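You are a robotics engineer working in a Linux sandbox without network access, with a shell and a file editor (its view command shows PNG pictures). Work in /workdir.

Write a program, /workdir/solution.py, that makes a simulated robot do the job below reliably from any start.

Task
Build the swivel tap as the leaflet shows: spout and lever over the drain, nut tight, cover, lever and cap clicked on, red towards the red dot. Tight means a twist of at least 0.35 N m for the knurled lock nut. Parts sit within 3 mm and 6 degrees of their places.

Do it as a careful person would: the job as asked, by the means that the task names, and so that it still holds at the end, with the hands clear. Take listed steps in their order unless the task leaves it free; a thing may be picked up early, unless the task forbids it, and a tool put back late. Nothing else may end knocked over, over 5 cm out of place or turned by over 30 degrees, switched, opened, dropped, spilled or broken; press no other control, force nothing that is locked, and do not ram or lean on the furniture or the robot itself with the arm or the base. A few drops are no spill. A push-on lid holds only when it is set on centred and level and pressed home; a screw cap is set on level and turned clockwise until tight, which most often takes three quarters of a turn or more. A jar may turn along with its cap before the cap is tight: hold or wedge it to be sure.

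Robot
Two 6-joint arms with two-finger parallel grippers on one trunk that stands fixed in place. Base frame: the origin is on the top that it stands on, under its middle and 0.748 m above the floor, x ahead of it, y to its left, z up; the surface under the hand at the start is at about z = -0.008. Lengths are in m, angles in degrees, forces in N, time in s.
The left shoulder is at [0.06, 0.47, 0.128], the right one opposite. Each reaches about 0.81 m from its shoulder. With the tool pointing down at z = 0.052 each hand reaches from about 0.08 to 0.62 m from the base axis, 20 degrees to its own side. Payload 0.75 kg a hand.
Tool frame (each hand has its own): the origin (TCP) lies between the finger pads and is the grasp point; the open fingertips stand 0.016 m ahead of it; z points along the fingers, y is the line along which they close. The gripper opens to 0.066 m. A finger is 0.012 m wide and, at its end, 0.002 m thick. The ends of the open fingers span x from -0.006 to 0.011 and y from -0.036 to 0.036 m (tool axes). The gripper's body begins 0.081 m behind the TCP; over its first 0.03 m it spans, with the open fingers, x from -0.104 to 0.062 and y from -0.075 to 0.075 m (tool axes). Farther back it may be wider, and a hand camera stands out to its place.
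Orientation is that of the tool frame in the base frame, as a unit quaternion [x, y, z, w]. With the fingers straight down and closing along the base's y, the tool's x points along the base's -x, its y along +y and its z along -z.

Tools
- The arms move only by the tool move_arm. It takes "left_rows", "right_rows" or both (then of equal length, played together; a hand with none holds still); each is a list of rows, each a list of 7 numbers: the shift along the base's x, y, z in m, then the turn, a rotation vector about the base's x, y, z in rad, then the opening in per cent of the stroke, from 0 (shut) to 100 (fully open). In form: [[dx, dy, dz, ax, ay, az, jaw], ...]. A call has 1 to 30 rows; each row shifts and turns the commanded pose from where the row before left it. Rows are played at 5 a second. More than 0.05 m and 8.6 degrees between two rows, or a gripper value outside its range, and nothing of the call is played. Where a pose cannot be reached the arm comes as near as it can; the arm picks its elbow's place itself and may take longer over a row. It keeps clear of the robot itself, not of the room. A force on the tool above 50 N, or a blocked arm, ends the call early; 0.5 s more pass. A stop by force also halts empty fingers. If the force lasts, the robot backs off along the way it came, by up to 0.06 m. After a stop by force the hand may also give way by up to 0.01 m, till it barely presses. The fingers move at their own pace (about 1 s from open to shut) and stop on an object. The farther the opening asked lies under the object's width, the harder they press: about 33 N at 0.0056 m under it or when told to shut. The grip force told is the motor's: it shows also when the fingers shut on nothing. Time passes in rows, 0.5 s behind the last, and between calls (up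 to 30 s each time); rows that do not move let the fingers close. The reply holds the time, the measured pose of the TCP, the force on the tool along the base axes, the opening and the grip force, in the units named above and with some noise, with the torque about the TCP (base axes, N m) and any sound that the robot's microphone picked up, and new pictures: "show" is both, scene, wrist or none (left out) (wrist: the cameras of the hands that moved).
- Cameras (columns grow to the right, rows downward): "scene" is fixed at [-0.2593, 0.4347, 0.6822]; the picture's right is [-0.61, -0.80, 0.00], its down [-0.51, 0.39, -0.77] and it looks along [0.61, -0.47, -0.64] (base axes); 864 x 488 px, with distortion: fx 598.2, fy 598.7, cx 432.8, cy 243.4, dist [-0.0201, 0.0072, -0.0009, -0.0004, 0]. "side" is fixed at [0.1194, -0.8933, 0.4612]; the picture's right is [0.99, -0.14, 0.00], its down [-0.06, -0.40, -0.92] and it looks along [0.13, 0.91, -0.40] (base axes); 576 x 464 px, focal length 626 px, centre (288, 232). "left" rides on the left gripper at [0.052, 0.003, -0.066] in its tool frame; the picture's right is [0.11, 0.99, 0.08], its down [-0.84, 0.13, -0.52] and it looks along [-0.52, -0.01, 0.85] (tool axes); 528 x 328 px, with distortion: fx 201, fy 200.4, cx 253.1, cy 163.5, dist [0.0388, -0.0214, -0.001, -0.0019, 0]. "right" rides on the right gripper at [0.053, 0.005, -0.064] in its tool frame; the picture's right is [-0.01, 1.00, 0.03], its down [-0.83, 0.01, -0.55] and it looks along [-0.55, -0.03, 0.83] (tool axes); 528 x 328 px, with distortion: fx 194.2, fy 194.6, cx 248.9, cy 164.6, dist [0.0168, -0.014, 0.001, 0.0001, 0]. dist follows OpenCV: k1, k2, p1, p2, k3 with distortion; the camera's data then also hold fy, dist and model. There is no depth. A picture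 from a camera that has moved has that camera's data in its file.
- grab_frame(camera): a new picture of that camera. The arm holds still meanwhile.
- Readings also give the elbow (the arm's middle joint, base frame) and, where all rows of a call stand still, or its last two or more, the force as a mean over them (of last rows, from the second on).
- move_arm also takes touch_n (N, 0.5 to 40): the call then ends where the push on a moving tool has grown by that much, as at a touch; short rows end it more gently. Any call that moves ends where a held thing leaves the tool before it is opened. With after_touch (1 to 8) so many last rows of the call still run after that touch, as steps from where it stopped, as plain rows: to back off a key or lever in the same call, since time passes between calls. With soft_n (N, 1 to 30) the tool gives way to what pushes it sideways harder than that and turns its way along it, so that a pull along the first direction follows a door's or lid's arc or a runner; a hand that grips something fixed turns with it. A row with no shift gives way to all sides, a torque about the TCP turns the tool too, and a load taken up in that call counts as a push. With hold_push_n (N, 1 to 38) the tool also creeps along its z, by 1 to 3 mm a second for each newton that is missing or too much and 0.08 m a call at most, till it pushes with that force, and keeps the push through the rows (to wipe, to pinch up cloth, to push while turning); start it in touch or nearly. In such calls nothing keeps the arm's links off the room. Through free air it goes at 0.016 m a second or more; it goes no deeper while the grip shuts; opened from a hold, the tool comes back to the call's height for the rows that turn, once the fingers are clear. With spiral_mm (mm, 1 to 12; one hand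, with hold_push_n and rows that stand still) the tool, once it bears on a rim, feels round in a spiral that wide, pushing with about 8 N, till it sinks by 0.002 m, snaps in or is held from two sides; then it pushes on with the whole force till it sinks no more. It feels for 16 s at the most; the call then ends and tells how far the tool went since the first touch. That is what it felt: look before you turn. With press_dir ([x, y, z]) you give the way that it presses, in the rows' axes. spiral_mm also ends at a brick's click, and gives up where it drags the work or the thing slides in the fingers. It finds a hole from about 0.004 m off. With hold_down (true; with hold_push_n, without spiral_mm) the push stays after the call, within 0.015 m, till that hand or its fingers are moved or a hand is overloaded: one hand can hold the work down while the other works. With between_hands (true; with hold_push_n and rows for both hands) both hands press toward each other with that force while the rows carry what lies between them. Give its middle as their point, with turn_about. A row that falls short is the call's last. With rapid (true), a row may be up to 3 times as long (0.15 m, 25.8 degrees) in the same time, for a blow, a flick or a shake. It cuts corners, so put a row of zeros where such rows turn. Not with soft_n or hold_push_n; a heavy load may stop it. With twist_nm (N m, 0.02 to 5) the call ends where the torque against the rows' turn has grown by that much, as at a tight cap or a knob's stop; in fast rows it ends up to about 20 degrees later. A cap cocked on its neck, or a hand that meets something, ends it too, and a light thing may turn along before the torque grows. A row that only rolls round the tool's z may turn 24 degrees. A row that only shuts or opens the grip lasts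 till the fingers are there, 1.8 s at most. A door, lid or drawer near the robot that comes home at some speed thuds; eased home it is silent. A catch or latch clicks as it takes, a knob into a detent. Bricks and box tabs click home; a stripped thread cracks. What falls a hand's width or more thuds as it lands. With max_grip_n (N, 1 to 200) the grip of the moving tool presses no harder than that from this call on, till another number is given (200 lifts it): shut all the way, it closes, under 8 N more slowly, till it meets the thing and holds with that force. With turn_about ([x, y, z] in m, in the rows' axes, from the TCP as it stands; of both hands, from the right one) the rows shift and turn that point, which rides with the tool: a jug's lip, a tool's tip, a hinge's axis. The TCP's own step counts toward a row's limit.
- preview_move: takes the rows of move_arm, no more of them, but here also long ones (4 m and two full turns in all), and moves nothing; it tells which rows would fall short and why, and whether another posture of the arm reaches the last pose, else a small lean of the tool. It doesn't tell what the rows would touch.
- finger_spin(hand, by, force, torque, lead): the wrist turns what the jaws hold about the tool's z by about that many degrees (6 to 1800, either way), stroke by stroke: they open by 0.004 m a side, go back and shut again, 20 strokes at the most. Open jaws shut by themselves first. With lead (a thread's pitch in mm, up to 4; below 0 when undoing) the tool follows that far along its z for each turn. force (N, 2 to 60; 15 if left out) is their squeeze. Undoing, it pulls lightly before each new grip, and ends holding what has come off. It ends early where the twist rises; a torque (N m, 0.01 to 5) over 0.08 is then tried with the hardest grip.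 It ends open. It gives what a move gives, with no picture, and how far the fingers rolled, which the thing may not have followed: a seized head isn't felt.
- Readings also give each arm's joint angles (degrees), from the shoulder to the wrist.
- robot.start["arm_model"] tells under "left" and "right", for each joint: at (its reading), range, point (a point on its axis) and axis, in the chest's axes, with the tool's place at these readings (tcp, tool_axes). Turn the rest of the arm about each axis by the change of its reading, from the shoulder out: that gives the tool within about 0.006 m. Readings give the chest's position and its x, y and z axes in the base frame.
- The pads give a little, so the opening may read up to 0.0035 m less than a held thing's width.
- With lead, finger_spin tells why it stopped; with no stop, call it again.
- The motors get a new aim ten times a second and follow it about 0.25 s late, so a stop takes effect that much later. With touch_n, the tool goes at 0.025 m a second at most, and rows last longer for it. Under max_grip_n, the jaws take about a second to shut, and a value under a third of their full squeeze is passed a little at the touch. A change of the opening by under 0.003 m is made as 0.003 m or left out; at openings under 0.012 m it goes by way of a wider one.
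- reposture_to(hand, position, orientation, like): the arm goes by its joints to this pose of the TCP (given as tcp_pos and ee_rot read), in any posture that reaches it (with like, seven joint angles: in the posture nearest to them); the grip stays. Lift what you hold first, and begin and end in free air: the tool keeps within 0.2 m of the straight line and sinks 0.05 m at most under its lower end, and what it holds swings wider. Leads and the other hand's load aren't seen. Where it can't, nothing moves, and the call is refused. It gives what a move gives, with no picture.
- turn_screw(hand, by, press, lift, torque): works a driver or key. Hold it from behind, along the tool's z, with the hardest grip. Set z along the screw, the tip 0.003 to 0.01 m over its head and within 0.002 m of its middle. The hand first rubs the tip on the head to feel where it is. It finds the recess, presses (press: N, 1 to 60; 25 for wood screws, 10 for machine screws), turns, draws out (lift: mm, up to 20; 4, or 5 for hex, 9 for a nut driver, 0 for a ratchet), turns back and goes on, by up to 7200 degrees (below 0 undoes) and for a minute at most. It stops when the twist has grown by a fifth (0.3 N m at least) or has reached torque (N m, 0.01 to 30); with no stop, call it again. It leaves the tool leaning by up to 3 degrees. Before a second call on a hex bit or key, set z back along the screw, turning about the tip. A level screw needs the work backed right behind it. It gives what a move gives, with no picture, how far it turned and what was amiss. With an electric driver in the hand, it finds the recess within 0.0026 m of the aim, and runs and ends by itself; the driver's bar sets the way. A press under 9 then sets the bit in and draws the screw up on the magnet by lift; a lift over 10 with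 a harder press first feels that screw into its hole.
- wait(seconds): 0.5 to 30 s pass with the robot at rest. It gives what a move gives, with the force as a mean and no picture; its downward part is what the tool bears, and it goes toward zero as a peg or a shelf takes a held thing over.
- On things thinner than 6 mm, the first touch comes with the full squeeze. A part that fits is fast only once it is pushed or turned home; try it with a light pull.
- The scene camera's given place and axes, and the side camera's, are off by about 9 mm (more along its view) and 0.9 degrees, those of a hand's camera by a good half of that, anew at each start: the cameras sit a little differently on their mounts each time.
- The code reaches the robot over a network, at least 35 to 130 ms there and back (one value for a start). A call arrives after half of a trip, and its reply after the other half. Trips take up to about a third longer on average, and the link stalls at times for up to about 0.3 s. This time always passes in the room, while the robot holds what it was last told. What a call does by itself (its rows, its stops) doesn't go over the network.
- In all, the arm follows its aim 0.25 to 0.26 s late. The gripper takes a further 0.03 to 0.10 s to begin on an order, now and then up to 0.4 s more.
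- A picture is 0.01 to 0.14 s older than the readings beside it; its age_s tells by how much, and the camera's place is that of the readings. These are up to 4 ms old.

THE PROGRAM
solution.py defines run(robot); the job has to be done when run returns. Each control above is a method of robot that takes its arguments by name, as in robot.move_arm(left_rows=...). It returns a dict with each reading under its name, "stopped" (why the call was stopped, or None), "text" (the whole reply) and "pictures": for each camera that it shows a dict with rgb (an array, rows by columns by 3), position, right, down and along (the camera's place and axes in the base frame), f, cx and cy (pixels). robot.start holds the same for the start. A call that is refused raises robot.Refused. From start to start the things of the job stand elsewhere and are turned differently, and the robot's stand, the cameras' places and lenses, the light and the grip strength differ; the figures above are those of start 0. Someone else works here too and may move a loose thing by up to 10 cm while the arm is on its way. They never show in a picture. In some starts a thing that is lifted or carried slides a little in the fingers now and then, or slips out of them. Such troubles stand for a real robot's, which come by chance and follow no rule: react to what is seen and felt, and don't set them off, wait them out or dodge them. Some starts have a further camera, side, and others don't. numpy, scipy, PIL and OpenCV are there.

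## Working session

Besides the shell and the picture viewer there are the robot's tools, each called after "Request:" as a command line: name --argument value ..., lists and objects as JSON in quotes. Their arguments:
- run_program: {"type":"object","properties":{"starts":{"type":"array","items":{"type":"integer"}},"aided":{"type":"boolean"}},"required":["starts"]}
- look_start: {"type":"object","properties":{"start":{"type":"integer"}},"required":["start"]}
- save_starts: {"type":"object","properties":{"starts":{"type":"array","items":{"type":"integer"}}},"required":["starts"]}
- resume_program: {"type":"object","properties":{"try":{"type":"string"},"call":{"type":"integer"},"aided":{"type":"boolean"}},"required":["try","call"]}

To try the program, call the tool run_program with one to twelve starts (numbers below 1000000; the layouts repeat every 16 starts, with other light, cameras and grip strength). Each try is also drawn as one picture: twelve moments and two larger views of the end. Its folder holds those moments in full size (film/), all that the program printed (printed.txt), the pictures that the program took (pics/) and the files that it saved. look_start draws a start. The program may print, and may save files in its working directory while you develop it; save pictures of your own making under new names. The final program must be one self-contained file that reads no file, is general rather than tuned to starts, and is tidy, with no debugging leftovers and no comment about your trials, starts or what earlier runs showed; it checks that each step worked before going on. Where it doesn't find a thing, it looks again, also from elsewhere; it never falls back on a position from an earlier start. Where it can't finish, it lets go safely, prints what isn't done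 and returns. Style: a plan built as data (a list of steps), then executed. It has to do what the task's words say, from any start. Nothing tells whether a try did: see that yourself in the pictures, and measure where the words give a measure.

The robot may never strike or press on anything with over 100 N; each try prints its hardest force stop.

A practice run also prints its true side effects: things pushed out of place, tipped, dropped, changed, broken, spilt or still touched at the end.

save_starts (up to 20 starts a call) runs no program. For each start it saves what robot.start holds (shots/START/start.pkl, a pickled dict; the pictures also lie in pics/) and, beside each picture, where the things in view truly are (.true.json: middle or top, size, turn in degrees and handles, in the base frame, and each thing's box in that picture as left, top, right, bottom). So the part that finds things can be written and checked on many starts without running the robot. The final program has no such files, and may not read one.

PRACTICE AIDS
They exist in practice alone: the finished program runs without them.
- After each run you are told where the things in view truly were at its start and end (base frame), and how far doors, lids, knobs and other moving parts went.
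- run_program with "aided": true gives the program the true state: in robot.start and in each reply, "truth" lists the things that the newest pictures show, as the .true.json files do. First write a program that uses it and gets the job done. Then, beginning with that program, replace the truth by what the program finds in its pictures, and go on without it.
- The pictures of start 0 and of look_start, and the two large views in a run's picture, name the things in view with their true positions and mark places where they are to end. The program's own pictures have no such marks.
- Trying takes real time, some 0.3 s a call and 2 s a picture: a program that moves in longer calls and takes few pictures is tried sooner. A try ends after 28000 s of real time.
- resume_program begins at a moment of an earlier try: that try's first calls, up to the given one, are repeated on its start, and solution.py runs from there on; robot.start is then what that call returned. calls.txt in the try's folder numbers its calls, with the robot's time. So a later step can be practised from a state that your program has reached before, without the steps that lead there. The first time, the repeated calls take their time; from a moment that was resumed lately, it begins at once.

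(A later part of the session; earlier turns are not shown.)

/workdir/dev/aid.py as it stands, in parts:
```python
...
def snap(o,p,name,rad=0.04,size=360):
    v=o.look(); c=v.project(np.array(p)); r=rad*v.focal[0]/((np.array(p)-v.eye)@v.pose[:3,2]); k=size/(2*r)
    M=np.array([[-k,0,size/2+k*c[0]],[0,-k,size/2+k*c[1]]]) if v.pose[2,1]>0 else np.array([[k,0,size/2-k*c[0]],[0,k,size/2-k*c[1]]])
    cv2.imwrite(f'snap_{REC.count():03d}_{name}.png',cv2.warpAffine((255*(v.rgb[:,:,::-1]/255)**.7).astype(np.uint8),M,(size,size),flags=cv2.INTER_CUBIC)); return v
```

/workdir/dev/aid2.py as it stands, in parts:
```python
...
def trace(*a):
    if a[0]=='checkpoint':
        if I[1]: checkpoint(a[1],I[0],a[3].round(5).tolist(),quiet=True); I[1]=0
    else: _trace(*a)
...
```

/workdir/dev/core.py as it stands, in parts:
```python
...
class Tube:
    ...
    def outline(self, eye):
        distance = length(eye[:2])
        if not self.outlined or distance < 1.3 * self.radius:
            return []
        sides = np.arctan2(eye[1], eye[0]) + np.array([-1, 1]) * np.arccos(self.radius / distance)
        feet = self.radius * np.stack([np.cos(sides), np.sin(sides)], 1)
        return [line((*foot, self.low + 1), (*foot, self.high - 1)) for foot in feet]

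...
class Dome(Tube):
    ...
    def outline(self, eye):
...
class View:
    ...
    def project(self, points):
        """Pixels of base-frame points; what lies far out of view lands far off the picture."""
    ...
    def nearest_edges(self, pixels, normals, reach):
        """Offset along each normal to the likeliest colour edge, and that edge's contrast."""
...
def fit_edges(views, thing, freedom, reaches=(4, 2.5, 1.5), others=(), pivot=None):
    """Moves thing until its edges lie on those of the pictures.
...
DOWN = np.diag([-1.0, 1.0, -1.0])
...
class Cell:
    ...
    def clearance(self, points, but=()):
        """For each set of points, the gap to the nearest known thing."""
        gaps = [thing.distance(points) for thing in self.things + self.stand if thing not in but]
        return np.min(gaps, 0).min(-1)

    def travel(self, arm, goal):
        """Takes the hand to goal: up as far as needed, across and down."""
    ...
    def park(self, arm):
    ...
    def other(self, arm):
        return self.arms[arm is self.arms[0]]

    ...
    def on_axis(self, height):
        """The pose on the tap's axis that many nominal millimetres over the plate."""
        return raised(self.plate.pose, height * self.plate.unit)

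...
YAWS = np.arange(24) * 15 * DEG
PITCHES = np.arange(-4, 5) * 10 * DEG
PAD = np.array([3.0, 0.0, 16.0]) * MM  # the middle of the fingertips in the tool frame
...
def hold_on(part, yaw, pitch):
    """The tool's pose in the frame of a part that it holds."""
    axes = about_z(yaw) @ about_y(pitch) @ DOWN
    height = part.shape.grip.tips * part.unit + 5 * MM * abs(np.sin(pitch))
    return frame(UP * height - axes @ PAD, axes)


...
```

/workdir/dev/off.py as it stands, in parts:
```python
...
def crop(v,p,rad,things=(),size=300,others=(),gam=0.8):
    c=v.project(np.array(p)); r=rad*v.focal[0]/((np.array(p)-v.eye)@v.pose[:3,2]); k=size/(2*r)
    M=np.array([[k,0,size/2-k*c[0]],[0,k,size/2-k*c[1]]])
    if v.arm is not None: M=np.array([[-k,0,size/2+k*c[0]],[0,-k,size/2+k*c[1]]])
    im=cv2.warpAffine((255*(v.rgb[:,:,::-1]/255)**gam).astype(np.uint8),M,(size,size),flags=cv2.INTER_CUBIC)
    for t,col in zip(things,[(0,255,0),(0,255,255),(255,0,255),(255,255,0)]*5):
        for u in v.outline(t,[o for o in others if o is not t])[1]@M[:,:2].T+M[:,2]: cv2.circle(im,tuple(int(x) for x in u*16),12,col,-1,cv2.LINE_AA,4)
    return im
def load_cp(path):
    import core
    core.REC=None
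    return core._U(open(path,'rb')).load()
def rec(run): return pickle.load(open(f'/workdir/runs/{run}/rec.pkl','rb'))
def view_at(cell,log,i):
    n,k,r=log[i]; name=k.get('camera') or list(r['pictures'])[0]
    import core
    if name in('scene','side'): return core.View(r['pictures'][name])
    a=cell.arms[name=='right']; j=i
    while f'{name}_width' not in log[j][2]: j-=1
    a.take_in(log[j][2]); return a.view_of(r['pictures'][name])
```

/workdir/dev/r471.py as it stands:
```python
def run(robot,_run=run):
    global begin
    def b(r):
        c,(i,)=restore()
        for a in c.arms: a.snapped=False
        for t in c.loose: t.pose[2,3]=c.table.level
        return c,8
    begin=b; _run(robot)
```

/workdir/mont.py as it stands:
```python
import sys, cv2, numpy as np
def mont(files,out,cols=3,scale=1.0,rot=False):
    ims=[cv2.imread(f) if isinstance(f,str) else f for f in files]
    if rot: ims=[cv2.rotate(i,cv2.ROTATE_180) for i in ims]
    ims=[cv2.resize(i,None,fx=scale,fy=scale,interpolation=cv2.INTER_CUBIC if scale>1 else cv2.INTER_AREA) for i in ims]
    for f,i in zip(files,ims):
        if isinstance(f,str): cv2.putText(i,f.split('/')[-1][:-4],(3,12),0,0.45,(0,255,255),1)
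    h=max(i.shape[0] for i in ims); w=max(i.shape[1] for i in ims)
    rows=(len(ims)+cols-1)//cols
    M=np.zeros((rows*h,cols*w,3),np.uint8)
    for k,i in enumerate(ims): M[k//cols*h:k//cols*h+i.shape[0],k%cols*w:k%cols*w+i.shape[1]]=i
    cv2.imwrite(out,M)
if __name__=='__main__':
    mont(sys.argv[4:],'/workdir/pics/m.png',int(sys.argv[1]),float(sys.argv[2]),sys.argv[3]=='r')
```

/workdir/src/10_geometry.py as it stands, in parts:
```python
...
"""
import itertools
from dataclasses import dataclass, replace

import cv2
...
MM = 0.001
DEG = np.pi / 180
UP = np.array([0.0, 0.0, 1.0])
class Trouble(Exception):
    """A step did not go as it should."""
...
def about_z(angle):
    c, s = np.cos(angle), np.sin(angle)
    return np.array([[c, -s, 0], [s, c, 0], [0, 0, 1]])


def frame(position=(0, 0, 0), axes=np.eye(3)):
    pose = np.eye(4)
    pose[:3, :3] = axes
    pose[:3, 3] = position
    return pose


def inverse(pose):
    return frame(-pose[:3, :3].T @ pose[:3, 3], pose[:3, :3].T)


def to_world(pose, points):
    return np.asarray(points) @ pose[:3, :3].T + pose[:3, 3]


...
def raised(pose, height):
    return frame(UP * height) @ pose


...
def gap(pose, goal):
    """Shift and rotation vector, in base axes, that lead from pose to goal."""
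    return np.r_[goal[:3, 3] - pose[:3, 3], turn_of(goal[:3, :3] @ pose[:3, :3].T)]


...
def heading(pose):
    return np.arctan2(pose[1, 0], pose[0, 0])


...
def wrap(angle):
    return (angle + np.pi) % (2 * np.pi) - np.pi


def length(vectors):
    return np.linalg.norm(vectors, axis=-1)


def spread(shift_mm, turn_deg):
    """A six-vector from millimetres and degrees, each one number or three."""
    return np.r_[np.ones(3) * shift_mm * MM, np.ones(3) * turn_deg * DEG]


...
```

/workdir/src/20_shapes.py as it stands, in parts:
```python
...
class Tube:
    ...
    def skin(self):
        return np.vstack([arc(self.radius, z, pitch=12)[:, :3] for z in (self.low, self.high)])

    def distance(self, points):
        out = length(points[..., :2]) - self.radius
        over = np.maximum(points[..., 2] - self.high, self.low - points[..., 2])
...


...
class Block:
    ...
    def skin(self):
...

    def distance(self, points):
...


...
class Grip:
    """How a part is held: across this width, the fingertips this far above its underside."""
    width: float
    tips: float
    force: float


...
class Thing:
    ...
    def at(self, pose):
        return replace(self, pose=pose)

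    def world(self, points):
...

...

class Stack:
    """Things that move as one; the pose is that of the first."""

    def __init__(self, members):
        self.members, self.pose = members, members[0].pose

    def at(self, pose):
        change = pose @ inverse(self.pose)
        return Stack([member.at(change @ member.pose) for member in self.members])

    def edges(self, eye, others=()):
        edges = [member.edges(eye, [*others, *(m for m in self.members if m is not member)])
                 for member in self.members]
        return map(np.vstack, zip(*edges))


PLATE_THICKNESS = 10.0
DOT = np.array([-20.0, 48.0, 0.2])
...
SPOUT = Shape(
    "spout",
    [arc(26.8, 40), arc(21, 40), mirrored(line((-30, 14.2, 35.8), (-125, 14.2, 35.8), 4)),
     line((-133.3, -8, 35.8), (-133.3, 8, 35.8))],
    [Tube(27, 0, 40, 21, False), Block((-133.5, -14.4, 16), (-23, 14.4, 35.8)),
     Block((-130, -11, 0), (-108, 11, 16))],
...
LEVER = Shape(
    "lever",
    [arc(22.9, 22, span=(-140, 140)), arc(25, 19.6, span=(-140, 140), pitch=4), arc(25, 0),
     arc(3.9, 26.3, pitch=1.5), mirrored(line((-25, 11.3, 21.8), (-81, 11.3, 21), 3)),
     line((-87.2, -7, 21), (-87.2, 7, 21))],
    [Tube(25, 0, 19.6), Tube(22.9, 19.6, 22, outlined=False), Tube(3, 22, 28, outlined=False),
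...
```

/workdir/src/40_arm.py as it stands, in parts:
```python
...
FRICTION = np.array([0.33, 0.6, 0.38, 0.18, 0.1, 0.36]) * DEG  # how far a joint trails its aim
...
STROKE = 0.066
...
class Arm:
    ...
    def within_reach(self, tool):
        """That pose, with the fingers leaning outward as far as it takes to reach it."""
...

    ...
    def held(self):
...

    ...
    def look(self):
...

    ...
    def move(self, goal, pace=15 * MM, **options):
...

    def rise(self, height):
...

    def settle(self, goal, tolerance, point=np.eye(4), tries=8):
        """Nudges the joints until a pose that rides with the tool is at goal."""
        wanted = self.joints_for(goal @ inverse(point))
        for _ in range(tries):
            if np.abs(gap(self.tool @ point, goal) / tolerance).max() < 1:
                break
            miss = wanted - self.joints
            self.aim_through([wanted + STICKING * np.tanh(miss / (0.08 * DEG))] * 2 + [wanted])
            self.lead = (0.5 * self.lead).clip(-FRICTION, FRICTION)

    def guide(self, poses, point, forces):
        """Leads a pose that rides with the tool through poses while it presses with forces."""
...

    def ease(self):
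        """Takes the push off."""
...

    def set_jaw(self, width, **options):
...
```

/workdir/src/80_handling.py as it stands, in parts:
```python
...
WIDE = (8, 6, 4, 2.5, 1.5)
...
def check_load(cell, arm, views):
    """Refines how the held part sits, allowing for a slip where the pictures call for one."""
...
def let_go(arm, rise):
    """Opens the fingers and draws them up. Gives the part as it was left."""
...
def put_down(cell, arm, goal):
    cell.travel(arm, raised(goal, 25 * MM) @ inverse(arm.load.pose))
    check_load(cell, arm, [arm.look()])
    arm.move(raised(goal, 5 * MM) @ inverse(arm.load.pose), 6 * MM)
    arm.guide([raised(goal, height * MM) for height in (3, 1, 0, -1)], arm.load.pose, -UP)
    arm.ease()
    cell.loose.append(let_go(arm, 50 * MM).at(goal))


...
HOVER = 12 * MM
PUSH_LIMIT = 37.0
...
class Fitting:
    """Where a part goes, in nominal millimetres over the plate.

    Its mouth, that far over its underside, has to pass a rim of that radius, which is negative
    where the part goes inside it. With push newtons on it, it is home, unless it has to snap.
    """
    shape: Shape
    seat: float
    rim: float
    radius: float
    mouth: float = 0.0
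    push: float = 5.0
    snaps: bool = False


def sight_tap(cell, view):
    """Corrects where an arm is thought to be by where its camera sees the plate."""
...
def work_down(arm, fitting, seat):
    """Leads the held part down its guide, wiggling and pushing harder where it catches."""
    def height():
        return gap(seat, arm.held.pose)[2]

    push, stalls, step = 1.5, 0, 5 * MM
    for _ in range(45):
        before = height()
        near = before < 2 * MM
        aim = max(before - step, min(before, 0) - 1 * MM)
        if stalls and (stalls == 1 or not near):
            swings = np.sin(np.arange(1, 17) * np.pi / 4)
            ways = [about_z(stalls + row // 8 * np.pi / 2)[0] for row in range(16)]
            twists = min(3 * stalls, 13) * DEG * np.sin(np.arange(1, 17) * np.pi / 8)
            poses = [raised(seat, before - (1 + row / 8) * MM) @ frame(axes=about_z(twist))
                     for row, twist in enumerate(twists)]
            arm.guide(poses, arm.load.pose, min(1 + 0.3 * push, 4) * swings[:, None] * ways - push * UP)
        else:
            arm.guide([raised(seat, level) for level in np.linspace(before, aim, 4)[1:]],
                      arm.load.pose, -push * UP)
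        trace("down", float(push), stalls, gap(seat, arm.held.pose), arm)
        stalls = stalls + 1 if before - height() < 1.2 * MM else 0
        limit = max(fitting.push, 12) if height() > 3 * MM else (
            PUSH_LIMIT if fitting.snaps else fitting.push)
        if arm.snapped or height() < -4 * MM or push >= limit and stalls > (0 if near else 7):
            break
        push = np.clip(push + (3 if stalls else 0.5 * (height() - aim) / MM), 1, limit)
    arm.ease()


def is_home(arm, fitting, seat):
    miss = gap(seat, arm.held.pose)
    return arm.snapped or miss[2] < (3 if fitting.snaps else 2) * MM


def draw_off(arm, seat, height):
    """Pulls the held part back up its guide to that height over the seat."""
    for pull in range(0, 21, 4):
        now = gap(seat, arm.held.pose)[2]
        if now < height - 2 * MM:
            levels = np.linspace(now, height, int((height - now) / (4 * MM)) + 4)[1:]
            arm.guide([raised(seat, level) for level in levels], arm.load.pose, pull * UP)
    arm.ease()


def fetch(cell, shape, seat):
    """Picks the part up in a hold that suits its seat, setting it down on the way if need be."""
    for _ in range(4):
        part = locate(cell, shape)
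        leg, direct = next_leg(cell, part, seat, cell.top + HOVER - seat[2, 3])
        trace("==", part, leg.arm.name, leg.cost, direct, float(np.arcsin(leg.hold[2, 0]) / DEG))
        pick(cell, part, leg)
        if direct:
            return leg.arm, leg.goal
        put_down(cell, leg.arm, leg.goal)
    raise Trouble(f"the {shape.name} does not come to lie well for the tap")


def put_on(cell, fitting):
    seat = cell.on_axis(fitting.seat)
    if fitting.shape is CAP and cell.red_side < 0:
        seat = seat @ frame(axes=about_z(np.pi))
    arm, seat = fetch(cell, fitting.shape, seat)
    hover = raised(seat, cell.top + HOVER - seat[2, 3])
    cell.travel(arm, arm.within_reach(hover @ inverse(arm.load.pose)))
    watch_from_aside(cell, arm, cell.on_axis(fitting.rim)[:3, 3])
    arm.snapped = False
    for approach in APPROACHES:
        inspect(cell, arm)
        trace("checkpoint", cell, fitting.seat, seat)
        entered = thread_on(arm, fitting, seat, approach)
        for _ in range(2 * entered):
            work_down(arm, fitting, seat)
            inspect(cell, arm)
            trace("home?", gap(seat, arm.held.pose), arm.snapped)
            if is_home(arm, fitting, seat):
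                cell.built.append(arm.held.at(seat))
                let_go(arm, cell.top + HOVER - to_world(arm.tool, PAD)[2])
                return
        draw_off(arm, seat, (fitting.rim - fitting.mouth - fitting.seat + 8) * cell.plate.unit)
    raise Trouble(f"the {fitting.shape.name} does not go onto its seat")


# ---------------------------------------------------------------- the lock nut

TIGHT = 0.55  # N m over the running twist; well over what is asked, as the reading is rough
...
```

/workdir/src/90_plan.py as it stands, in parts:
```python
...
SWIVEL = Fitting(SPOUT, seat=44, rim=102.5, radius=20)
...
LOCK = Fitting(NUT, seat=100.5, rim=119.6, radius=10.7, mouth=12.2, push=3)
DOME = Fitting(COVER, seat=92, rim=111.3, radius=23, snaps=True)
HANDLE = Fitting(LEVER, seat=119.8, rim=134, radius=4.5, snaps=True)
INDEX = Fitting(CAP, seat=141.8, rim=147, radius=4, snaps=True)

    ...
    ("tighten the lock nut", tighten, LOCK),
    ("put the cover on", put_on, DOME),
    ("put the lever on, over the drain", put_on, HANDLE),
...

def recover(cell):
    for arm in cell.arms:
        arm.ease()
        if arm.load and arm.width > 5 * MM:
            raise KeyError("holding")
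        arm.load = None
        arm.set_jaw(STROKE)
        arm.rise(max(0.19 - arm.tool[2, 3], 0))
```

```bash
cd /workdir && python3 - <<'E'
import re
p='src/20_shapes.py'; s=open(p).read()
s=s.replace("    tips: float\n    force: float\n","    tips: float\n")
s=re.sub(r"(Grip\([\d.]+, [\d.]+), 200\)",r"\1)",s)
a=s.index('class Stack:'); b=s.index('PLATE_THICKNESS =')
s=s[:a]+s[b:]
open(p,'w').write(s)

p='src/40_arm.py'; s=open(p).read()
s=s.replace('''            if np.abs(gap(self.tool @ point, goal) / tolerance).max() < 1:
                break
''','''            rest = gap(self.tool @ point, goal) / tolerance
            propped = rest[2] < -1 and self.force[2] > 9
            if np.abs(rest).max() < 1 or propped:
                break
''')
open(p,'w').write(s)

p='src/80_handling.py'; s=open(p).read()
s=s.replace('''    where the part goes inside it. With push newtons on it, it is home, unless it has to snap.
''','''    where the part goes inside it. With push newtons on it, it is home, unless it has to snap
    over the last millimetres.
''').replace("    snaps: bool = False\n","    snap: float = 0.0\n")
s=s.replace('''        return gap(seat, arm.held.pose)[2]

    push, stalls''','''        return gap(seat, arm.held.pose)[2] - fitting.snap * MM

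    push, stalls''').replace("PUSH_LIMIT if fitting.snaps else","PUSH_LIMIT if fitting.snap else")
a=s.index('def is_home'); b=s.index('def fetch')
s=s[:a]+'''def draw_off(arm, seat, height):
    """Pulls the held part back up its guide to that height over the seat."""
    for pull in range(0, 29, 4):
        now = gap(seat, arm.held.pose)[2]
        if now > height - 2 * MM:
            arm.lead = arm.lead.clip(-FRICTION, FRICTION)
            return
        levels = np.linspace(now, height, int((height - now) / (4 * MM)) + 4)[1:]
        arm.guide([raised(seat, level) for level in levels], arm.load.pose, pull * UP)
    raise Trouble(f"the {arm.load.shape.name} is stuck short of its seat")


def press_home(cell, arm, part):
    """Presses on the top of a part with the fingertips, on either side of what sticks out of it."""
    top = part.world(UP * part.shape.height)
    arm.set_jaw(part.shape.grip.width * part.unit - 26 * MM)
    goal = arm.within_reach(frame(top + UP * 30 * MM, about_z(heading(arm.tool) + np.pi) @ DOWN))
    touch = frame(top - UP * 6 * part.unit * (part.shape is LEVER), goal[:3, :3])
    arm.move(raised(touch, 5 * MM) @ frame(-PAD), 6 * MM)
    arm.settle(raised(touch, 5 * MM), spread(1, 1), frame(PAD))
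    arm.guide([raised(touch, height * MM) for height in (3, 1, 0, -1)], frame(PAD), -2 * UP)
    for push in np.arange(8, PUSH_LIMIT + 5, 4):
        if not arm.snapped:
            here = frame(to_world(arm.tool, PAD), touch[:3, :3])
            arm.guide([here] * 3, frame(PAD), -push * UP)
            trace("press", float(push), gap(touch, arm.tool @ frame(PAD)), arm)
    arm.ease()
    arm.rise(cell.top + HOVER - to_world(arm.tool, PAD)[2])
    arm.jaw = 100.0


'''+s[b:]
s=s.replace('''            if is_home(arm, fitting, seat):
                cell.built.append(arm.held.at(seat))
                let_go(arm, cell.top + HOVER - to_world(arm.tool, PAD)[2])
                return
''','''            if arm.snapped or gap(seat, arm.held.pose)[2] < (2.2 + fitting.snap) * MM:
                cell.built.append(arm.held.at(seat))
                let_go(arm, cell.top + HOVER - to_world(arm.tool, PAD)[2])
                if fitting.snap and not arm.snapped:
                    press_home(cell, arm, cell.built[-1])
                return
''')
s=s.replace('''# ---------------------------------------------------------------- the lock nut
''','''def swing_spout(cell, fitting):
    """Looks whether the spout is over the drain, and draws it there by closing the fingers on it."""
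    spout = next(thing for thing in cell.built if thing.shape is SPOUT)
    seat, choices = cell.on_axis(fitting.seat), []
    for arm, out, yaw, pitch in itertools.product(cell.arms, (80, 95, 110), (0, np.pi), PITCHES):
        goal = seat @ frame(np.array([-out, 0, 8]) * spout.unit) @ hold_on(spout, yaw, pitch)
        room = min(arm.room(goal), arm.room(raised(goal, 35 * MM)), 12 * DEG)
        if cell.clearance(to_world(goal, arm.skin()), [spout]) > 10 * MM:
            choices.append((room - 0.1 * abs(pitch) + 0.02 * DEG * out, arm, goal))
    _, arm, goal = max(choices, key=lambda choice: choice[0])
    cell.park(cell.other(arm))
    cell.travel(arm, arm.within_reach(raised(goal, 35 * MM)))
    aim = 0.0
    for attempt in range(5):
        view = sight_tap(cell, arm.look())
        others = [thing for thing in cell.things if thing is not spout]
        fit = max((fit_edges([view], spout.at(seat @ frame(axes=about_z(angle * DEG))),
                             spread(0.3, (0, 0, 5)), WIDE, others) for angle in range(-15, 16, 3)),
                  key=lambda fit: fit.matched)
        trace("swing", spout.at(seat), fit, arm)
        spout.pose = fit.thing.pose
        miss = wrap(heading(spout.pose) - heading(seat))
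        if abs(miss) < (1.2 + 0.3 * attempt) * DEG:
            return
        aim -= miss * (attempt > 0)
        grip = seat @ frame(axes=about_z(aim)) @ inverse(seat) @ goal
        arm.move(grip, 8 * MM)
        arm.settle(grip, spread((0.8, 0.8, 2), 1))
        arm.set_jaw(0)
        arm.set_jaw(STROKE)
        arm.rise(35 * MM)
    raise Trouble("the spout does not stay over the drain")


# ---------------------------------------------------------------- the lock nut
''')
open(p,'w').write(s)

p='src/90_plan.py'; s=open(p).read()
s=s.replace("radius=23, snaps=True","radius=23, snap=1.5").replace("radius=4.5, snaps=True","radius=4.5, snap=1.2").replace("seat=141.8, rim=147, radius=4, snaps=True","seat=142.5, rim=150.3, radius=4, snap=2.8")
s=s.replace('''    ("put the cover on"''','''    ("swing the spout over the drain", swing_spout, SWIVEL),
    ("put the cover on"''')
s=s[:s.index('def recover')]+'''def set_aside(cell, arm):
    """Stands the held part on a bare place of the table."""
    part, choices = arm.held, []
    for spot, yaw in itertools.product(cell.table.spots[::7], YAWS[::2]):
        goal = frame(spot, about_z(yaw))
        tool = goal @ inverse(arm.load.pose)
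        if min(arm.room(tool), arm.room(raised(tool, 50 * MM))) > 8 * DEG:
            points = to_world(tool, arm.skin())
            room = min(cell.clearance(points), cell.table.distance(points).min() + 30 * MM, 50 * MM)
            away = length(gap(arm.tool, tool) * [1, 1, 0, 0, 0, 0.02])
            choices.append((8 * room - away, goal))
    if not choices:
        raise Trouble(f"there is no place to set the {part.shape.name} down")
    put_down(cell, arm, max(choices, key=lambda choice: choice[0])[1])


def recover(cell):
    """Empties the hands and lifts them clear."""
    for arm in cell.arms:
        arm.ease()
        if arm.load and arm.width > 5 * MM:
            cell.park(cell.other(arm))
            set_aside(cell, arm)
        arm.load = None
        arm.set_jaw(STROKE)
        arm.rise(max(0.19 - arm.tool[2, 3], 0))


'''
open(p,'w').write(s)
p='src/80_handling.py'; s=open(p).read()
s=s.replace('''    cell.travel(arm, raised(goal, 25 * MM) @ inverse(arm.load.pose))
    check_load(cell, arm, [arm.look()])
''','''    cell.travel(arm, raised(goal, 25 * MM) @ inverse(arm.load.pose))
    with suppress(Trouble):
        check_load(cell, arm, [arm.look()])
''')
open(p,'w').write(s)
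p='src/10_geometry.py'; s=open(p).read()
s=s.replace("import itertools\n","import itertools\nfrom contextlib import suppress\n")
open(p,'w').write(s)
E
sed -i 's/return c,8/return c,9/' dev/r471.py
./build.sh dev/dbg.py dev/aid.py dev/aid2.py dev/r471.py && ./state.sh runs/026_start10/cp_471.pkl
```

```text
(no output)
```

Request:
resume_program --try "026_start10" --call 471 --aided true

```text
start 10: the program ran to its end; ended at 1235 s after 211 calls; force stops 0; side effects: none; picture: runs/031_start10/film.png
truly, at the start (base frame, m): slide ring middle [0.186, 0.22, -0.005], turned 97.0 degrees; chrome spout middle [0.416, 0.19, 0.01], turned -88.0 degrees; slide ring middle [0.348, 0.388, -0.005], turned -43.0 degrees; tap cartridge middle [0.106, -0.229, 0.02], turned 123.0 degrees; knurled lock nut middle [0.298, -0.164, -0.001], turned 41.0 degrees; dome cover middle [0.289, -0.239, 0.003], turned 167.0 degrees; tap lever middle [0.388, -0.297, 0.005], turned 77.0 degrees; index cap middle [0.2, -0.189, -0.004], turned -71.0 degrees; leaflet middle [0.594, -0.092, 0.126], turned -100.0 degrees
truly, at the end (base frame, m): 
truly, parts that move: plumbing toolbox lid turns from 0 (shut) to 105 (open) degrees: -0 at the start, -0 to -0 on the way, -0 at the end
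0.0 
[637] tap right plate [1.0 0.3 0.9 | -0.0 -0.0 0.0] 0.96/161 lean 0.0 
[637] load cap [-0.2 0.6 0.7 | 0.0 0.0 -0.7] 0.69/100 lean 0.5 true-est [ 1. -3. -2.] yaw 0 tilt 0 l w16.5 g31 F[-1.  3. -2.]
[646] over [-1.2 2.0 3.0 | -6.6 -4.0 -0.1] l w16.5 g31 F[-3.  4. -1.]
[647] touch [0.3 -0.1 1.2 | -7.2 -4.5 0.0] l w16.5 g31 F[ 1. -1.  2.]
[648] slid [3.3 -3.0 1.3 | -7.8 -5.2 0.1] l w16.5 g31 F[-3.  5.  0.]
[649] level [4.9 -4.3 0.3 | -1.3 -1.2 0.3] l w16.5 g31 F[-3.  6.  2.]
[650] in [2.6 -2.0 -0.0 | -0.8 -0.7 0.0] l w16.5 g31 F[ 2. -3.  8.]
[652] tap left plate [0.3 0.1 -0.4 | -0.0 0.0 0.0] 0.98/102 lean 0.0 
[653] tap right plate [0.0 0.1 -0.1 | -0.0 -0.0 0.0] 0.95/173 lean 0.0 
[653] load cap [0.2 -0.1 -0.1 | 0.0 0.0 -0.5] 0.73/98 lean 0.5 true-est [ 2. -3. -1.] yaw 1 tilt 0 l w16.5 g32 F[-1.  2. -3.]
[660] over [0.1 -0.0 2.9 | 0.1 -0.1 0.1] l w16.5 g31 F[ 1. -0. -1.]
[661] touch [-0.4 0.5 -3.0 | -0.0 -0.1 -0.1] l w16.5 g31 F[ 4. -6.  2.]
[662] slid [-1.0 1.3 -2.8 | 0.3 0.1 -0.0] l w16.5 g31 F[-2.  3. -2.]
[663] level [-0.9 1.2 -2.8 | 0.3 0.1 -0.0] l w16.5 g31 F[-2.  3. -2.]
[664] in [-0.1 -0.3 -3.2 | -0.2 -0.3 -0.1] l w16.5 g31 F[ 3. -5.  6.]
[665] down 1.5 0 [-0.1 -0.4 4.0 | -0.6 -0.2 0.2] l w16.5 g31 F[ 1. -1.  8.]
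[666] down 4.5 1 [-0.0 0.8 4.2 | -0.8 -0.5 0.0] l w16.5 g31 F[ 5. -6.  6.]
[667] down 7.5 2 [-0.4 1.0 4.2 | -0.3 -0.3 0.2] l w16.5 g31 F[ 1. -2. 10.]
[668] down 10.5 3 [-0.6 0.7 4.0 | -0.6 -0.2 0.0] l w16.5 g31 F[ 2. -3. 16.]
[669] down 13.5 4 [-0.8 0.5 3.8 | -0.7 -0.3 0.0] l w16.5 g31 F[ 2. -3. 18.]
[670] down 16.5 5 [-1.0 1.0 3.8 | -0.5 -0.1 -0.1] l w16.5 g31 F[ 3. -3. 19.]
[671] down 19.5 6 [-1.2 1.1 3.7 | -0.3 -0.1 -0.1] l w16.5 g30 F[-0.  1. 18.]
[672] down 22.5 7 [-1.2 1.1 3.6 | -0.3 -0.0 -0.1] l w16.5 g31 F[ 4. -5. 24.]
[673] down 25.5 8 [-1.2 1.6 3.5 | -0.2 0.1 -0.1] l w16.5 g32 F[ 2. -5. 27.]
   [674]>> heard: snap, snap
[674] down 28.5 9 [-0.5 0.4 1.8 | -0.3 -0.1 -0.2] l w16.5 g32 F[ 7. -9. 29.]
[676] tap left plate [-0.2 0.1 -0.1 | -0.0 0.0 0.0] 0.97/107 lean 0.0 
[677] tap right plate [-0.0 -0.1 0.1 | -0.0 -0.0 0.0] 0.95/172 lean 0.0 
[677] load cap [-0.3 0.1 0.3 | 0.0 0.0 2.7] 0.68/99 lean 0.6 true-est [ 1. -3. -2.] yaw -2 tilt 0 l w16.5 g30 F[ 2. -4.  3.]
[677] home? [-0.5 0.3 2.2 | -0.5 -0.2 2.5] True
DONE put the cap on, red towards the red dot 679 363
   TRUE dome cover [330.  34.  86.] z 91.8 yaw 29 tilt 0
   TRUE tap lever [329.9  33.9 112. ] z 119.6 yaw -3 tilt 0
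   TRUE index cap [329.  33. 134.] z 143.2 yaw 1 tilt 0
```

```bash
cd /workdir && grep -v "tap \(left\|right\)" runs/031_start10/printed.txt | cut -c1-170 | head -90
```

```text
checkpoint 471 9
[471] == cap right 2.41 True 10
[475] measure cap [1.3 -0.5 -0.7 | -0.0 -0.0 0.6] 0.81/80 lean 0.0 true-est [-2. -1.  2.] yaw -2 tilt 0
[477] measure cap [0.3 -0.0 0.0 | -0.0 -0.0 -0.8] 0.78/81 lean 0.0 true-est [-2. -2.  1.] yaw -1 tilt 0
[480] closed [-0.2 0.1 -0.2 | -0.0 0.0 -0.1] r w16.6 g31 F[2. 2. 0.]
[482] load cap [0.1 -0.1 -0.3 | -0.1 -0.1 -15.7] 0.91/46 lean 0.5 true-est [ -1.  -1. -24.] yaw 15 tilt 0 r w16.5 g31 F[-0.  0. -1.]
[484] posts 31 0.218
[488]   firm cap [0.4 0.4 1.2 | 0.0 0.0 -0.0] 0.59/104 lean 0.3 true-est [ 0. -3. -2.] yaw -1 tilt 0
[488] load cap [0.4 0.4 1.2 | 0.0 0.0 -0.0] 0.59/104 lean 0.3 true-est [ 0. -3. -2.] yaw -1 tilt 0 r w16.5 g31 F[-3. -5. -1.]
checkpoint 488 9
[492] over [-0.9 -1.1 2.6 | 7.0 -3.7 0.0] r w16.5 g31 F[2. 4. 1.]
[493] touch [-0.3 -0.0 -1.3 | 7.3 -3.7 -0.1] r w16.5 g31 F[5. 9. 4.]
[494] slid [1.3 2.3 1.7 | 7.8 -4.2 0.1] r w16.5 g31 F[ 0. -0.  8.]
[495] level [2.9 3.2 1.1 | 1.5 -0.7 -0.2] r w16.5 g31 F[ -5. -10.   0.]
[496] in [0.6 -0.7 0.5 | 0.5 -0.1 -0.0] r w16.5 g31 F[3. 7. 4.]
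[499]   firm cap [0.1 0.1 0.3 | 0.0 0.0 -0.1] 0.59/105 lean 0.2 true-est [ 1. -4. -3.] yaw -1 tilt 0
[499] load cap [0.1 0.1 0.3 | 0.0 0.0 -0.1] 0.59/105 lean 0.2 true-est [ 1. -4. -3.] yaw -1 tilt 0 r w16.5 g30 F[ -6. -10.  -3.]
[508] over [0.2 0.2 3.4 | 0.1 -0.1 0.0] r w16.5 g31 F[2. 2. 0.]
[509] touch [0.2 0.2 -1.8 | -0.0 0.0 -0.1] r w16.5 g31 F[4. 8. 3.]
[510] slid [0.6 1.6 -2.4 | 0.4 -0.2 -0.2] r w16.5 g31 F[ 6. 10.  6.]
[511] level [-0.4 0.0 -1.8 | -0.0 -0.0 0.1] r w16.5 g31 F[-4. -8. -2.]
[512] in [-0.3 0.3 -2.1 | 0.1 0.1 0.1] r w16.5 g31 F[ 5. 10.  6.]
[515]   firm cap [0.5 0.2 0.6 | 0.0 0.0 0.6] 0.52/105 lean 0.5 true-est [-0. -4. -3.] yaw -2 tilt 0
[515] load cap [-0.8 -4.3 -3.8 | -19.0 -2.1 1.6] 0.65/99 lean 19.3 true-est [1. 0. 1.] yaw -3 tilt 0 r w16.5 g31 F[ -5. -10.  -4.]
[519] over [-0.6 -0.4 2.1 | 7.1 -3.9 0.2] r w16.5 g31 F[ 3.  4. -0.]
[520] touch [-0.7 -0.6 0.5 | 7.1 -3.9 -0.0] r w16.5 g32 F[2. 3. 2.]
[521] slid [1.4 2.6 3.8 | 7.9 -3.9 -0.3] r w16.5 g31 F[-4. -4. -1.]
[522] level [3.7 0.7 -1.2 | 0.4 -0.4 -0.4] r w16.5 g31 F[-4. -8. -2.]
[523] in [2.0 -0.6 -2.0 | 0.1 -0.1 -0.3] r w16.5 g31 F[0. 1. 4.]
[526]   firm cap [-0.0 0.1 1.0 | -0.0 -0.0 -0.2] 0.57/106 lean 0.4 true-est [ 1. -1. -3.] yaw -3 tilt 19
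[526] load cap [-0.0 0.1 1.0 | -0.0 -0.0 -0.2] 0.57/106 lean 0.4 true-est [ 1. -1. -3.] yaw -3 tilt 19 r w16.5 g31 F[-2. -2. -3.]
[529] over [-0.2 -0.5 3.3 | 7.3 -3.7 -0.1] r w16.5 g32 F[3. 3. 1.]
[530] touch [0.7 -0.6 1.0 | 7.2 -3.9 -0.4] r w16.5 g31 F[2. 3. 2.]
[531] slid [2.7 1.9 3.5 | 7.6 -4.2 -0.3] r w16.5 g31 F[-4. -6. -2.]
[532] level [3.7 1.9 -0.2 | 0.6 -0.6 -0.6] r w16.5 g31 F[-4. -8. -1.]
[533] in [1.3 0.8 -0.7 | 0.4 -0.3 0.1] r w16.5 g31 F[4. 4. 6.]
[536]   firm cap [-0.5 0.1 0.7 | 0.0 -0.0 -0.9] 0.56/108 lean 0.1 true-est [ 1. -1. -3.] yaw -2 tilt 19
[536] load cap [-0.5 0.1 0.7 | 0.0 -0.0 -0.9] 0.56/108 lean 0.1 true-est [ 1. -1. -3.] yaw -2 tilt 19 r w16.5 g31 F[ 0. -1. -3.]
[541] over [0.5 -0.0 3.6 | 0.2 -0.1 -0.2] r w16.5 g31 F[ 0. -2.  0.]
[542] touch [0.4 -0.6 0.7 | -0.1 -0.1 -0.1] r w16.5 g31 F[0. 1. 2.]
[543] slid [1.4 -0.7 -0.1 | -0.0 -0.3 0.0] r w16.5 g31 F[2. 1. 2.]
[544] level [1.2 -1.1 -0.5 | -0.0 -0.2 -0.2] r w16.5 g31 F[ 0. -2.  4.]
[545] in [1.7 -0.6 -0.3 | 0.2 -0.4 -0.1] r w16.5 g31 F[3. 3. 9.]
[549] load cap [0.2 -0.0 1.2 | 0.0 -0.0 0.2] 0.67/103 lean 0.1 true-est [ 2. -1. -4.] yaw -2 tilt 19 r w16.5 g31 F[ 0. -0. -3.]
[553] over [-0.4 -0.4 2.2 | -0.1 0.0 -0.0] r w16.5 g31 F[ 1.  2. -0.]
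[554] touch [1.1 1.4 1.2 | 0.6 -0.2 -0.2] r w16.5 g30 F[4. 4. 5.]
[555] slid [0.9 0.9 1.1 | 0.5 -0.2 0.0] r w16.5 g31 F[2. 2. 2.]
[556] level [0.7 0.3 0.9 | 0.3 -0.2 -0.1] r w16.5 g31 F[2. 0. 3.]
[557] in [0.6 0.0 0.9 | 0.2 -0.1 0.0] r w16.5 g31 F[ 1. -1.  3.]
[560]   firm cap [-0.3 -0.0 0.2 | 0.0 0.0 0.7] 0.64/105 lean 0.1 true-est [ 2. -1. -4.] yaw -3 tilt 19
[560] load cap [-0.3 -0.0 0.2 | 0.0 0.0 0.7] 0.64/105 lean 0.1 true-est [ 2. -1. -4.] yaw -3 tilt 19 r w16.5 g31 F[-2. -2. -3.]
[569] over [0.1 -1.1 4.0 | 7.0 -3.9 0.1] r w16.5 g31 F[-1. -1. -0.]
[570] touch [-0.1 -0.2 2.8 | 7.4 -3.7 0.1] r w16.5 g31 F[0. 1. 3.]
[571] slid [2.2 2.1 3.0 | 7.7 -4.2 -0.2] r w16.5 g31 F[-5. -8.  1.]
[572] level [2.8 4.0 2.5 | 0.9 -0.6 -0.3] r w16.5 g31 F[-4. -7.  1.]
[573] in [2.1 3.2 2.4 | 1.1 -0.5 -0.6] r w16.5 g32 F[5. 5. 9.]
[576] load cap [0.2 0.0 0.1 | 0.0 0.0 -0.1] 0.65/106 lean 0.2 true-est [ 1. -2. -4.] yaw -3 tilt 19 r w16.5 g31 F[-2. -2. -3.]
[582] over [-0.7 -1.0 2.1 | 7.0 -3.8 0.1] r w16.5 g31 F[-1. -1. -1.]
[583] touch [-0.7 0.2 2.1 | 7.4 -3.9 0.1] r w16.5 g31 F[1. 3. 3.]
[584] slid [3.8 2.4 3.6 | 7.7 -4.6 -0.4] r w16.5 g31 F[-4. -6. -1.]
[585] level [3.6 2.7 2.5 | 1.0 -0.9 -0.6] r w16.5 g31 F[-3. -7.  0.]
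[586] in [2.6 1.6 2.3 | 0.7 -0.3 -0.4] r w16.5 g31 F[ 1. -0.  5.]
[589] load cap [0.4 -0.1 -0.2 | 0.0 -0.0 0.3] 0.69/103 lean 0.1 true-est [ 1. -1. -4.] yaw -3 tilt 19 r w16.5 g31 F[-1. -2. -3.]
[592] over [-0.7 -0.3 3.4 | 7.0 -3.9 -0.1] r w16.5 g31 F[ 1.  1. -1.]
[593] touch [-1.2 -0.4 1.2 | 7.4 -3.5 -0.1] r w16.5 g31 F[2. 4. 2.]
[594] slid [2.7 2.1 2.6 | 7.8 -4.3 -0.3] r w16.5 g31 F[-2. -3. -0.]
[595] level [2.2 2.0 1.5 | 0.9 -0.3 -0.3] r w16.5 g31 F[-4. -8. -0.]
[596] in [1.6 0.7 0.9 | 0.5 -0.0 -0.2] r w16.5 g31 F[2. 3. 7.]
TROUBLE put the cap on, red towards the red dot the cap does not go onto its seat
[605] load cap [0.1 0.0 -0.8 | 0.0 0.0 -1.5] 0.76/41 lean 0.4 true-est [ 30. 123. 124.] yaw -10 tilt 19 r w16.5 g30 F[ 1.  1. -1.]
[612] == cap left 2.3 True -10
[617] measure cap [-1.2 -0.4 -1.4 | 0.0 0.0 0.3] 0.76/82 lean 0.0 true-est [ 0. -2.  2.] yaw -0 tilt 0
[619] measure cap [0.5 -0.7 -1.0 | 0.0 0.0 0.0] 0.76/82 lean 0.0 true-est [ 0. -2.  2.] yaw -0 tilt 0
[630] closed [0.7 -0.6 -1.4 | -0.3 -0.1 0.2] l w16.5 g32 F[ 3. -8.  1.]
[632] load cap [-0.2 0.4 1.2 | 0.0 0.0 -0.0] 0.98/43 lean 0.7 true-est [  1.  -5. -18.] yaw -0 tilt 0 l w16.5 g31 F[ 1. -5. -0.]
[633] posts 17 0.252
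[637] load cap [-0.2 0.6 0.7 | 0.0 0.0 -0.7] 0.69/100 lean 0.5 true-est [ 1. -3. -2.] yaw 0 tilt 0 l w16.5 g31 F[-1.  3. -2.]
[646] over [-1.2 2.0 3.0 | -6.6 -4.0 -0.1] l w16.5 g31 F[-3.  4. -1.]
[647] touch [0.3 -0.1 1.2 | -7.2 -4.5 0.0] l w16.5 g31 F[ 1. -1.  2.]
[648] slid [3.3 -3.0 1.3 | -7.8 -5.2 0.1] l w16.5 g31 F[-3.  5.  0.]
[649] level [4.9 -4.3 0.3 | -1.3 -1.2 0.3] l w16.5 g31 F[-3.  6.  2.]
[650] in [2.6 -2.0 -0.0 | -0.8 -0.7 0.0] l w16.5 g31 F[ 2. -3.  8.]
[653] load cap [0.2 -0.1 -0.1 | 0.0 0.0 -0.5] 0.73/98 lean 0.5 true-est [ 2. -3. -1.] yaw 1 tilt 0 l w16.5 g32 F[-1.  2. -3.]
[660] over [0.1 -0.0 2.9 | 0.1 -0.1 0.1] l w16.5 g31 F[ 1. -0. -1.]
[661] touch [-0.4 0.5 -3.0 | -0.0 -0.1 -0.1] l w16.5 g31 F[ 4. -6.  2.]
[662] slid [-1.0 1.3 -2.8 | 0.3 0.1 -0.0] l w16.5 g31 F[-2.  3. -2.]
[663] level [-0.9 1.2 -2.8 | 0.3 0.1 -0.0] l w16.5 g31 F[-2.  3. -2.]
[664] in [-0.1 -0.3 -3.2 | -0.2 -0.3 -0.1] l w16.5 g31 F[ 3. -5.  6.]
[665] down 1.5 0 [-0.1 -0.4 4.0 | -0.6 -0.2 0.2] l w16.5 g31 F[ 1. -1.  8.]
[666] down 4.5 1 [-0.0 0.8 4.2 | -0.8 -0.5 0.0] l w16.5 g31 F[ 5. -6.  6.]
```

```bash
cd /workdir && tail -22 runs/026_start10/printed.txt | cut -c1-200; cd dev; cat > t27.py <<'E'
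from off import *
from core import *
c=load_cp('/workdir/runs/031_start10/cp_488.pkl')[0]; L=rec('031_start10'); a=c.arms[1]
v=view_at(c,L,482-471); h=a.held; ims=[]
oth=[*c.things,a.fingers]
t=h
for r in (4,2.5,1.5,1.5):
    f=fit_edges([v],t,spread(.3,(0,0,5)),(r,),oth); trace(t,f); t=f.thing; ims.append(crop(v,t.world([0,0,5]),.014,[t],400,oth))
    p,px,n=v.outline(t,oth); print(np.c_[v.nearest_edges(px,n,r)].T.round(1))
px=v.project(t.world([0,0,9])).astype(int); ims.append(cv2.resize(v.rgb[px[1]-25:px[1]+25,px[0]-25:px[0]+25,::-1].astype(np.uint8),(400,400),interpolation=cv2.INTER_NEAREST))
mont(ims,'/workdir/pics/m.png',3)
E
python3 t27.py
```

```text
[456] 9 [-0.6 -0.3 2.6 | 0.3 -0.2 0.1] r w45.9 g31 F[ 7.  9. 11.]
[457] 12 [-0.6 -0.2 2.7 | 0.3 -0.2 0.2] r w45.9 g31 F[-3. -5.  8.]
[458] 15 [-0.6 -0.2 2.7 | 0.2 -0.0 0.3] r w45.9 g31 F[-1. -3. 11.]
[459] 18 [-0.6 -0.4 2.6 | 0.3 -0.2 0.1] r w45.9 g31 F[-1.  0. 15.]
[460] 21 [-0.5 -0.4 2.7 | 0.3 -0.2 0.1] r w45.9 g31 F[-0. -2. 18.]
[461] 24 [-0.7 -0.5 2.7 | 0.2 -0.0 0.3] r w45.9 g30 F[ 4.  6. 20.]
[462] 27 [-0.9 -0.6 2.7 | 0.2 -0.0 0.3] r w45.9 g31 F[ 1.  3. 23.]
[463] 30 [-0.9 -0.6 2.7 | 0.2 0.0 0.1] r w45.9 g31 F[ 1.  2. 24.]
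   [464]>> heard: snap
[464] 33 [-0.6 -0.6 1.7 | 0.3 -0.1 0.1] r w45.9 g31 F[ 6. 10. 28.]
[467] load lever [0.0 0.0 0.1 | -0.1 -0.1 0.1] 0.85/98 lean 0.3 true-est [ 1. -2. -0.] yaw -1 tilt 0
   TRUE tap cartridge [329.6  33.7  69. ] z 73.6 yaw -3 tilt 0
   TRUE dome cover [330.  34.  86.] z 91.8 yaw 29 tilt 0
   TRUE tap lever [329.2  33.4 112. ] z 119.6 yaw 0 tilt 0
checkpoint 471 7
[0] cap [-0.1 -0.1 -0.1 | -0.0 -0.0 -0.8] 0.89/45 lean 0.5 
[[ 0.6  0.5  0.4  0.2  0.3  0.4 -0.1 -0.4 -0.3  0.2  0.1  0.2  0.3  0.4  0.5  0.3  0.5  0.5  0.6  0.1  4.2  4.2  4.1  0.1 -0.2  0.1  2.6  2.1  1.1  0.9  0.2  0.1  0.4  0.  -0.1 -0.3 -0.1 -0.   0.
   0.   0.   0.   0.   0.   0.1  0.1]
 [38.1 38.  38.4 36.6 34.2 34.5 38.6 40.8 45.1 58.3 55.2 52.2 47.7 46.8 45.6 48.6 42.5 40.5 42.1 14.9 35.7 38.1 37.6 17.  16.7 16.5 37.  39.5 40.3 47.5 22.8 23.8 24.2 24.6 24.9 25.6 25.5 26.7 26.6
  27.  26.6 27.7 27.6 27.4 25.7 25.2]]
[0] cap [-0.1 -0.1 -0.2 | -0.0 -0.0 -0.1] 0.91/46 lean 0.5 
[[ 0.5  0.4  0.3  0.2  0.3  0.3 -0.1 -0.2 -0.2  0.2  0.1  0.2  0.3  0.3  0.4  0.2  0.4  0.3  0.4 -0.1  0.   0.3  0.1 -0.4  0.1 -0.2  0.2  2.7  2.2  1.2  1.   0.1  0.3  0.1 -0.2 -0.3 -0.2  0.  -0.
   0.  -0.   0.  -0.   0.1  0.1  0.2]
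 [38.4 37.7 38.  36.5 34.3 34.6 39.1 40.7 45.4 58.1 55.3 53.5 47.  46.6 45.3 48.8 42.3 39.9 42.2 16.3 14.6 10.4 13.1 13.4 17.2 16.9 16.3 36.7 39.4 40.2 48.  24.  23.8 24.8 24.7 25.5 25.3 26.7 26.6
  26.9 26.6 27.5 27.7 27.4 26.  25.1]]
[0] cap [-0.1 -0.1 -0.2 | 0.0 0.0 0.1] 0.91/46 lean 0.5 
[[ 0.4  0.4  0.3  0.2  0.4  0.4 -0.  -0.2 -0.   0.2  0.1  0.2  0.2  0.2  0.3  0.   0.2  0.1  0.1 -0.3 -0.   0.2  0.1 -0.4  0.1 -0.1  0.4 -0.7 -1.   1.4  1.1  0.2  0.2  0.2 -0.2 -0.2 -0.3  0.  -0.
   0.  -0.1 -0.  -0.   0.   0.   0.1]
 [38.2 37.6 37.9 35.9 34.3 35.2 40.3 40.4 46.3 58.2 55.3 53.8 47.5 46.6 44.1 49.9 42.2 40.2 41.7 16.1 14.4  9.9 13.6 13.3 17.4 17.  15.9 12.2  0.  41.  48.  23.8 23.7 24.4 24.9 25.2 25.6 26.3 26.9
  26.6 26.9 27.  27.9 27.2 26.6 25.1]]
[0] cap [-0.0 -0.1 -0.2 | -0.0 -0.0 -0.1] 0.91/46 lean 0.5 
[[ 0.3  0.3  0.2  0.2  0.4  0.4 -0.1 -0.2 -0.   0.1  0.1  0.1  0.1  0.2  0.2  0.   0.1  0.   0.1 -0.3 -0.1  0.2  0.  -0.5  0.1 -0.2  0.4 -0.8 -1.   1.3  1.1  0.2  0.2  0.2 -0.3 -0.3 -0.3 -0.  -0.1
   0.  -0.1 -0.  -0.   0.   0.   0.1]
 [37.9 37.5 37.8 36.2 34.3 35.4 40.1 40.3 46.1 58.6 55.5 54.  48.  47.1 44.1 50.1 41.6 40.6 41.9 16.2 14.4 10.1 13.6 13.4 17.5 16.9 15.8 12.2  0.  40.7 48.1 23.7 23.7 24.5 24.9 25.2 25.6 26.2 26.8
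  26.6 26.9 27.  28.  27.3 26.7 25.1]]
```

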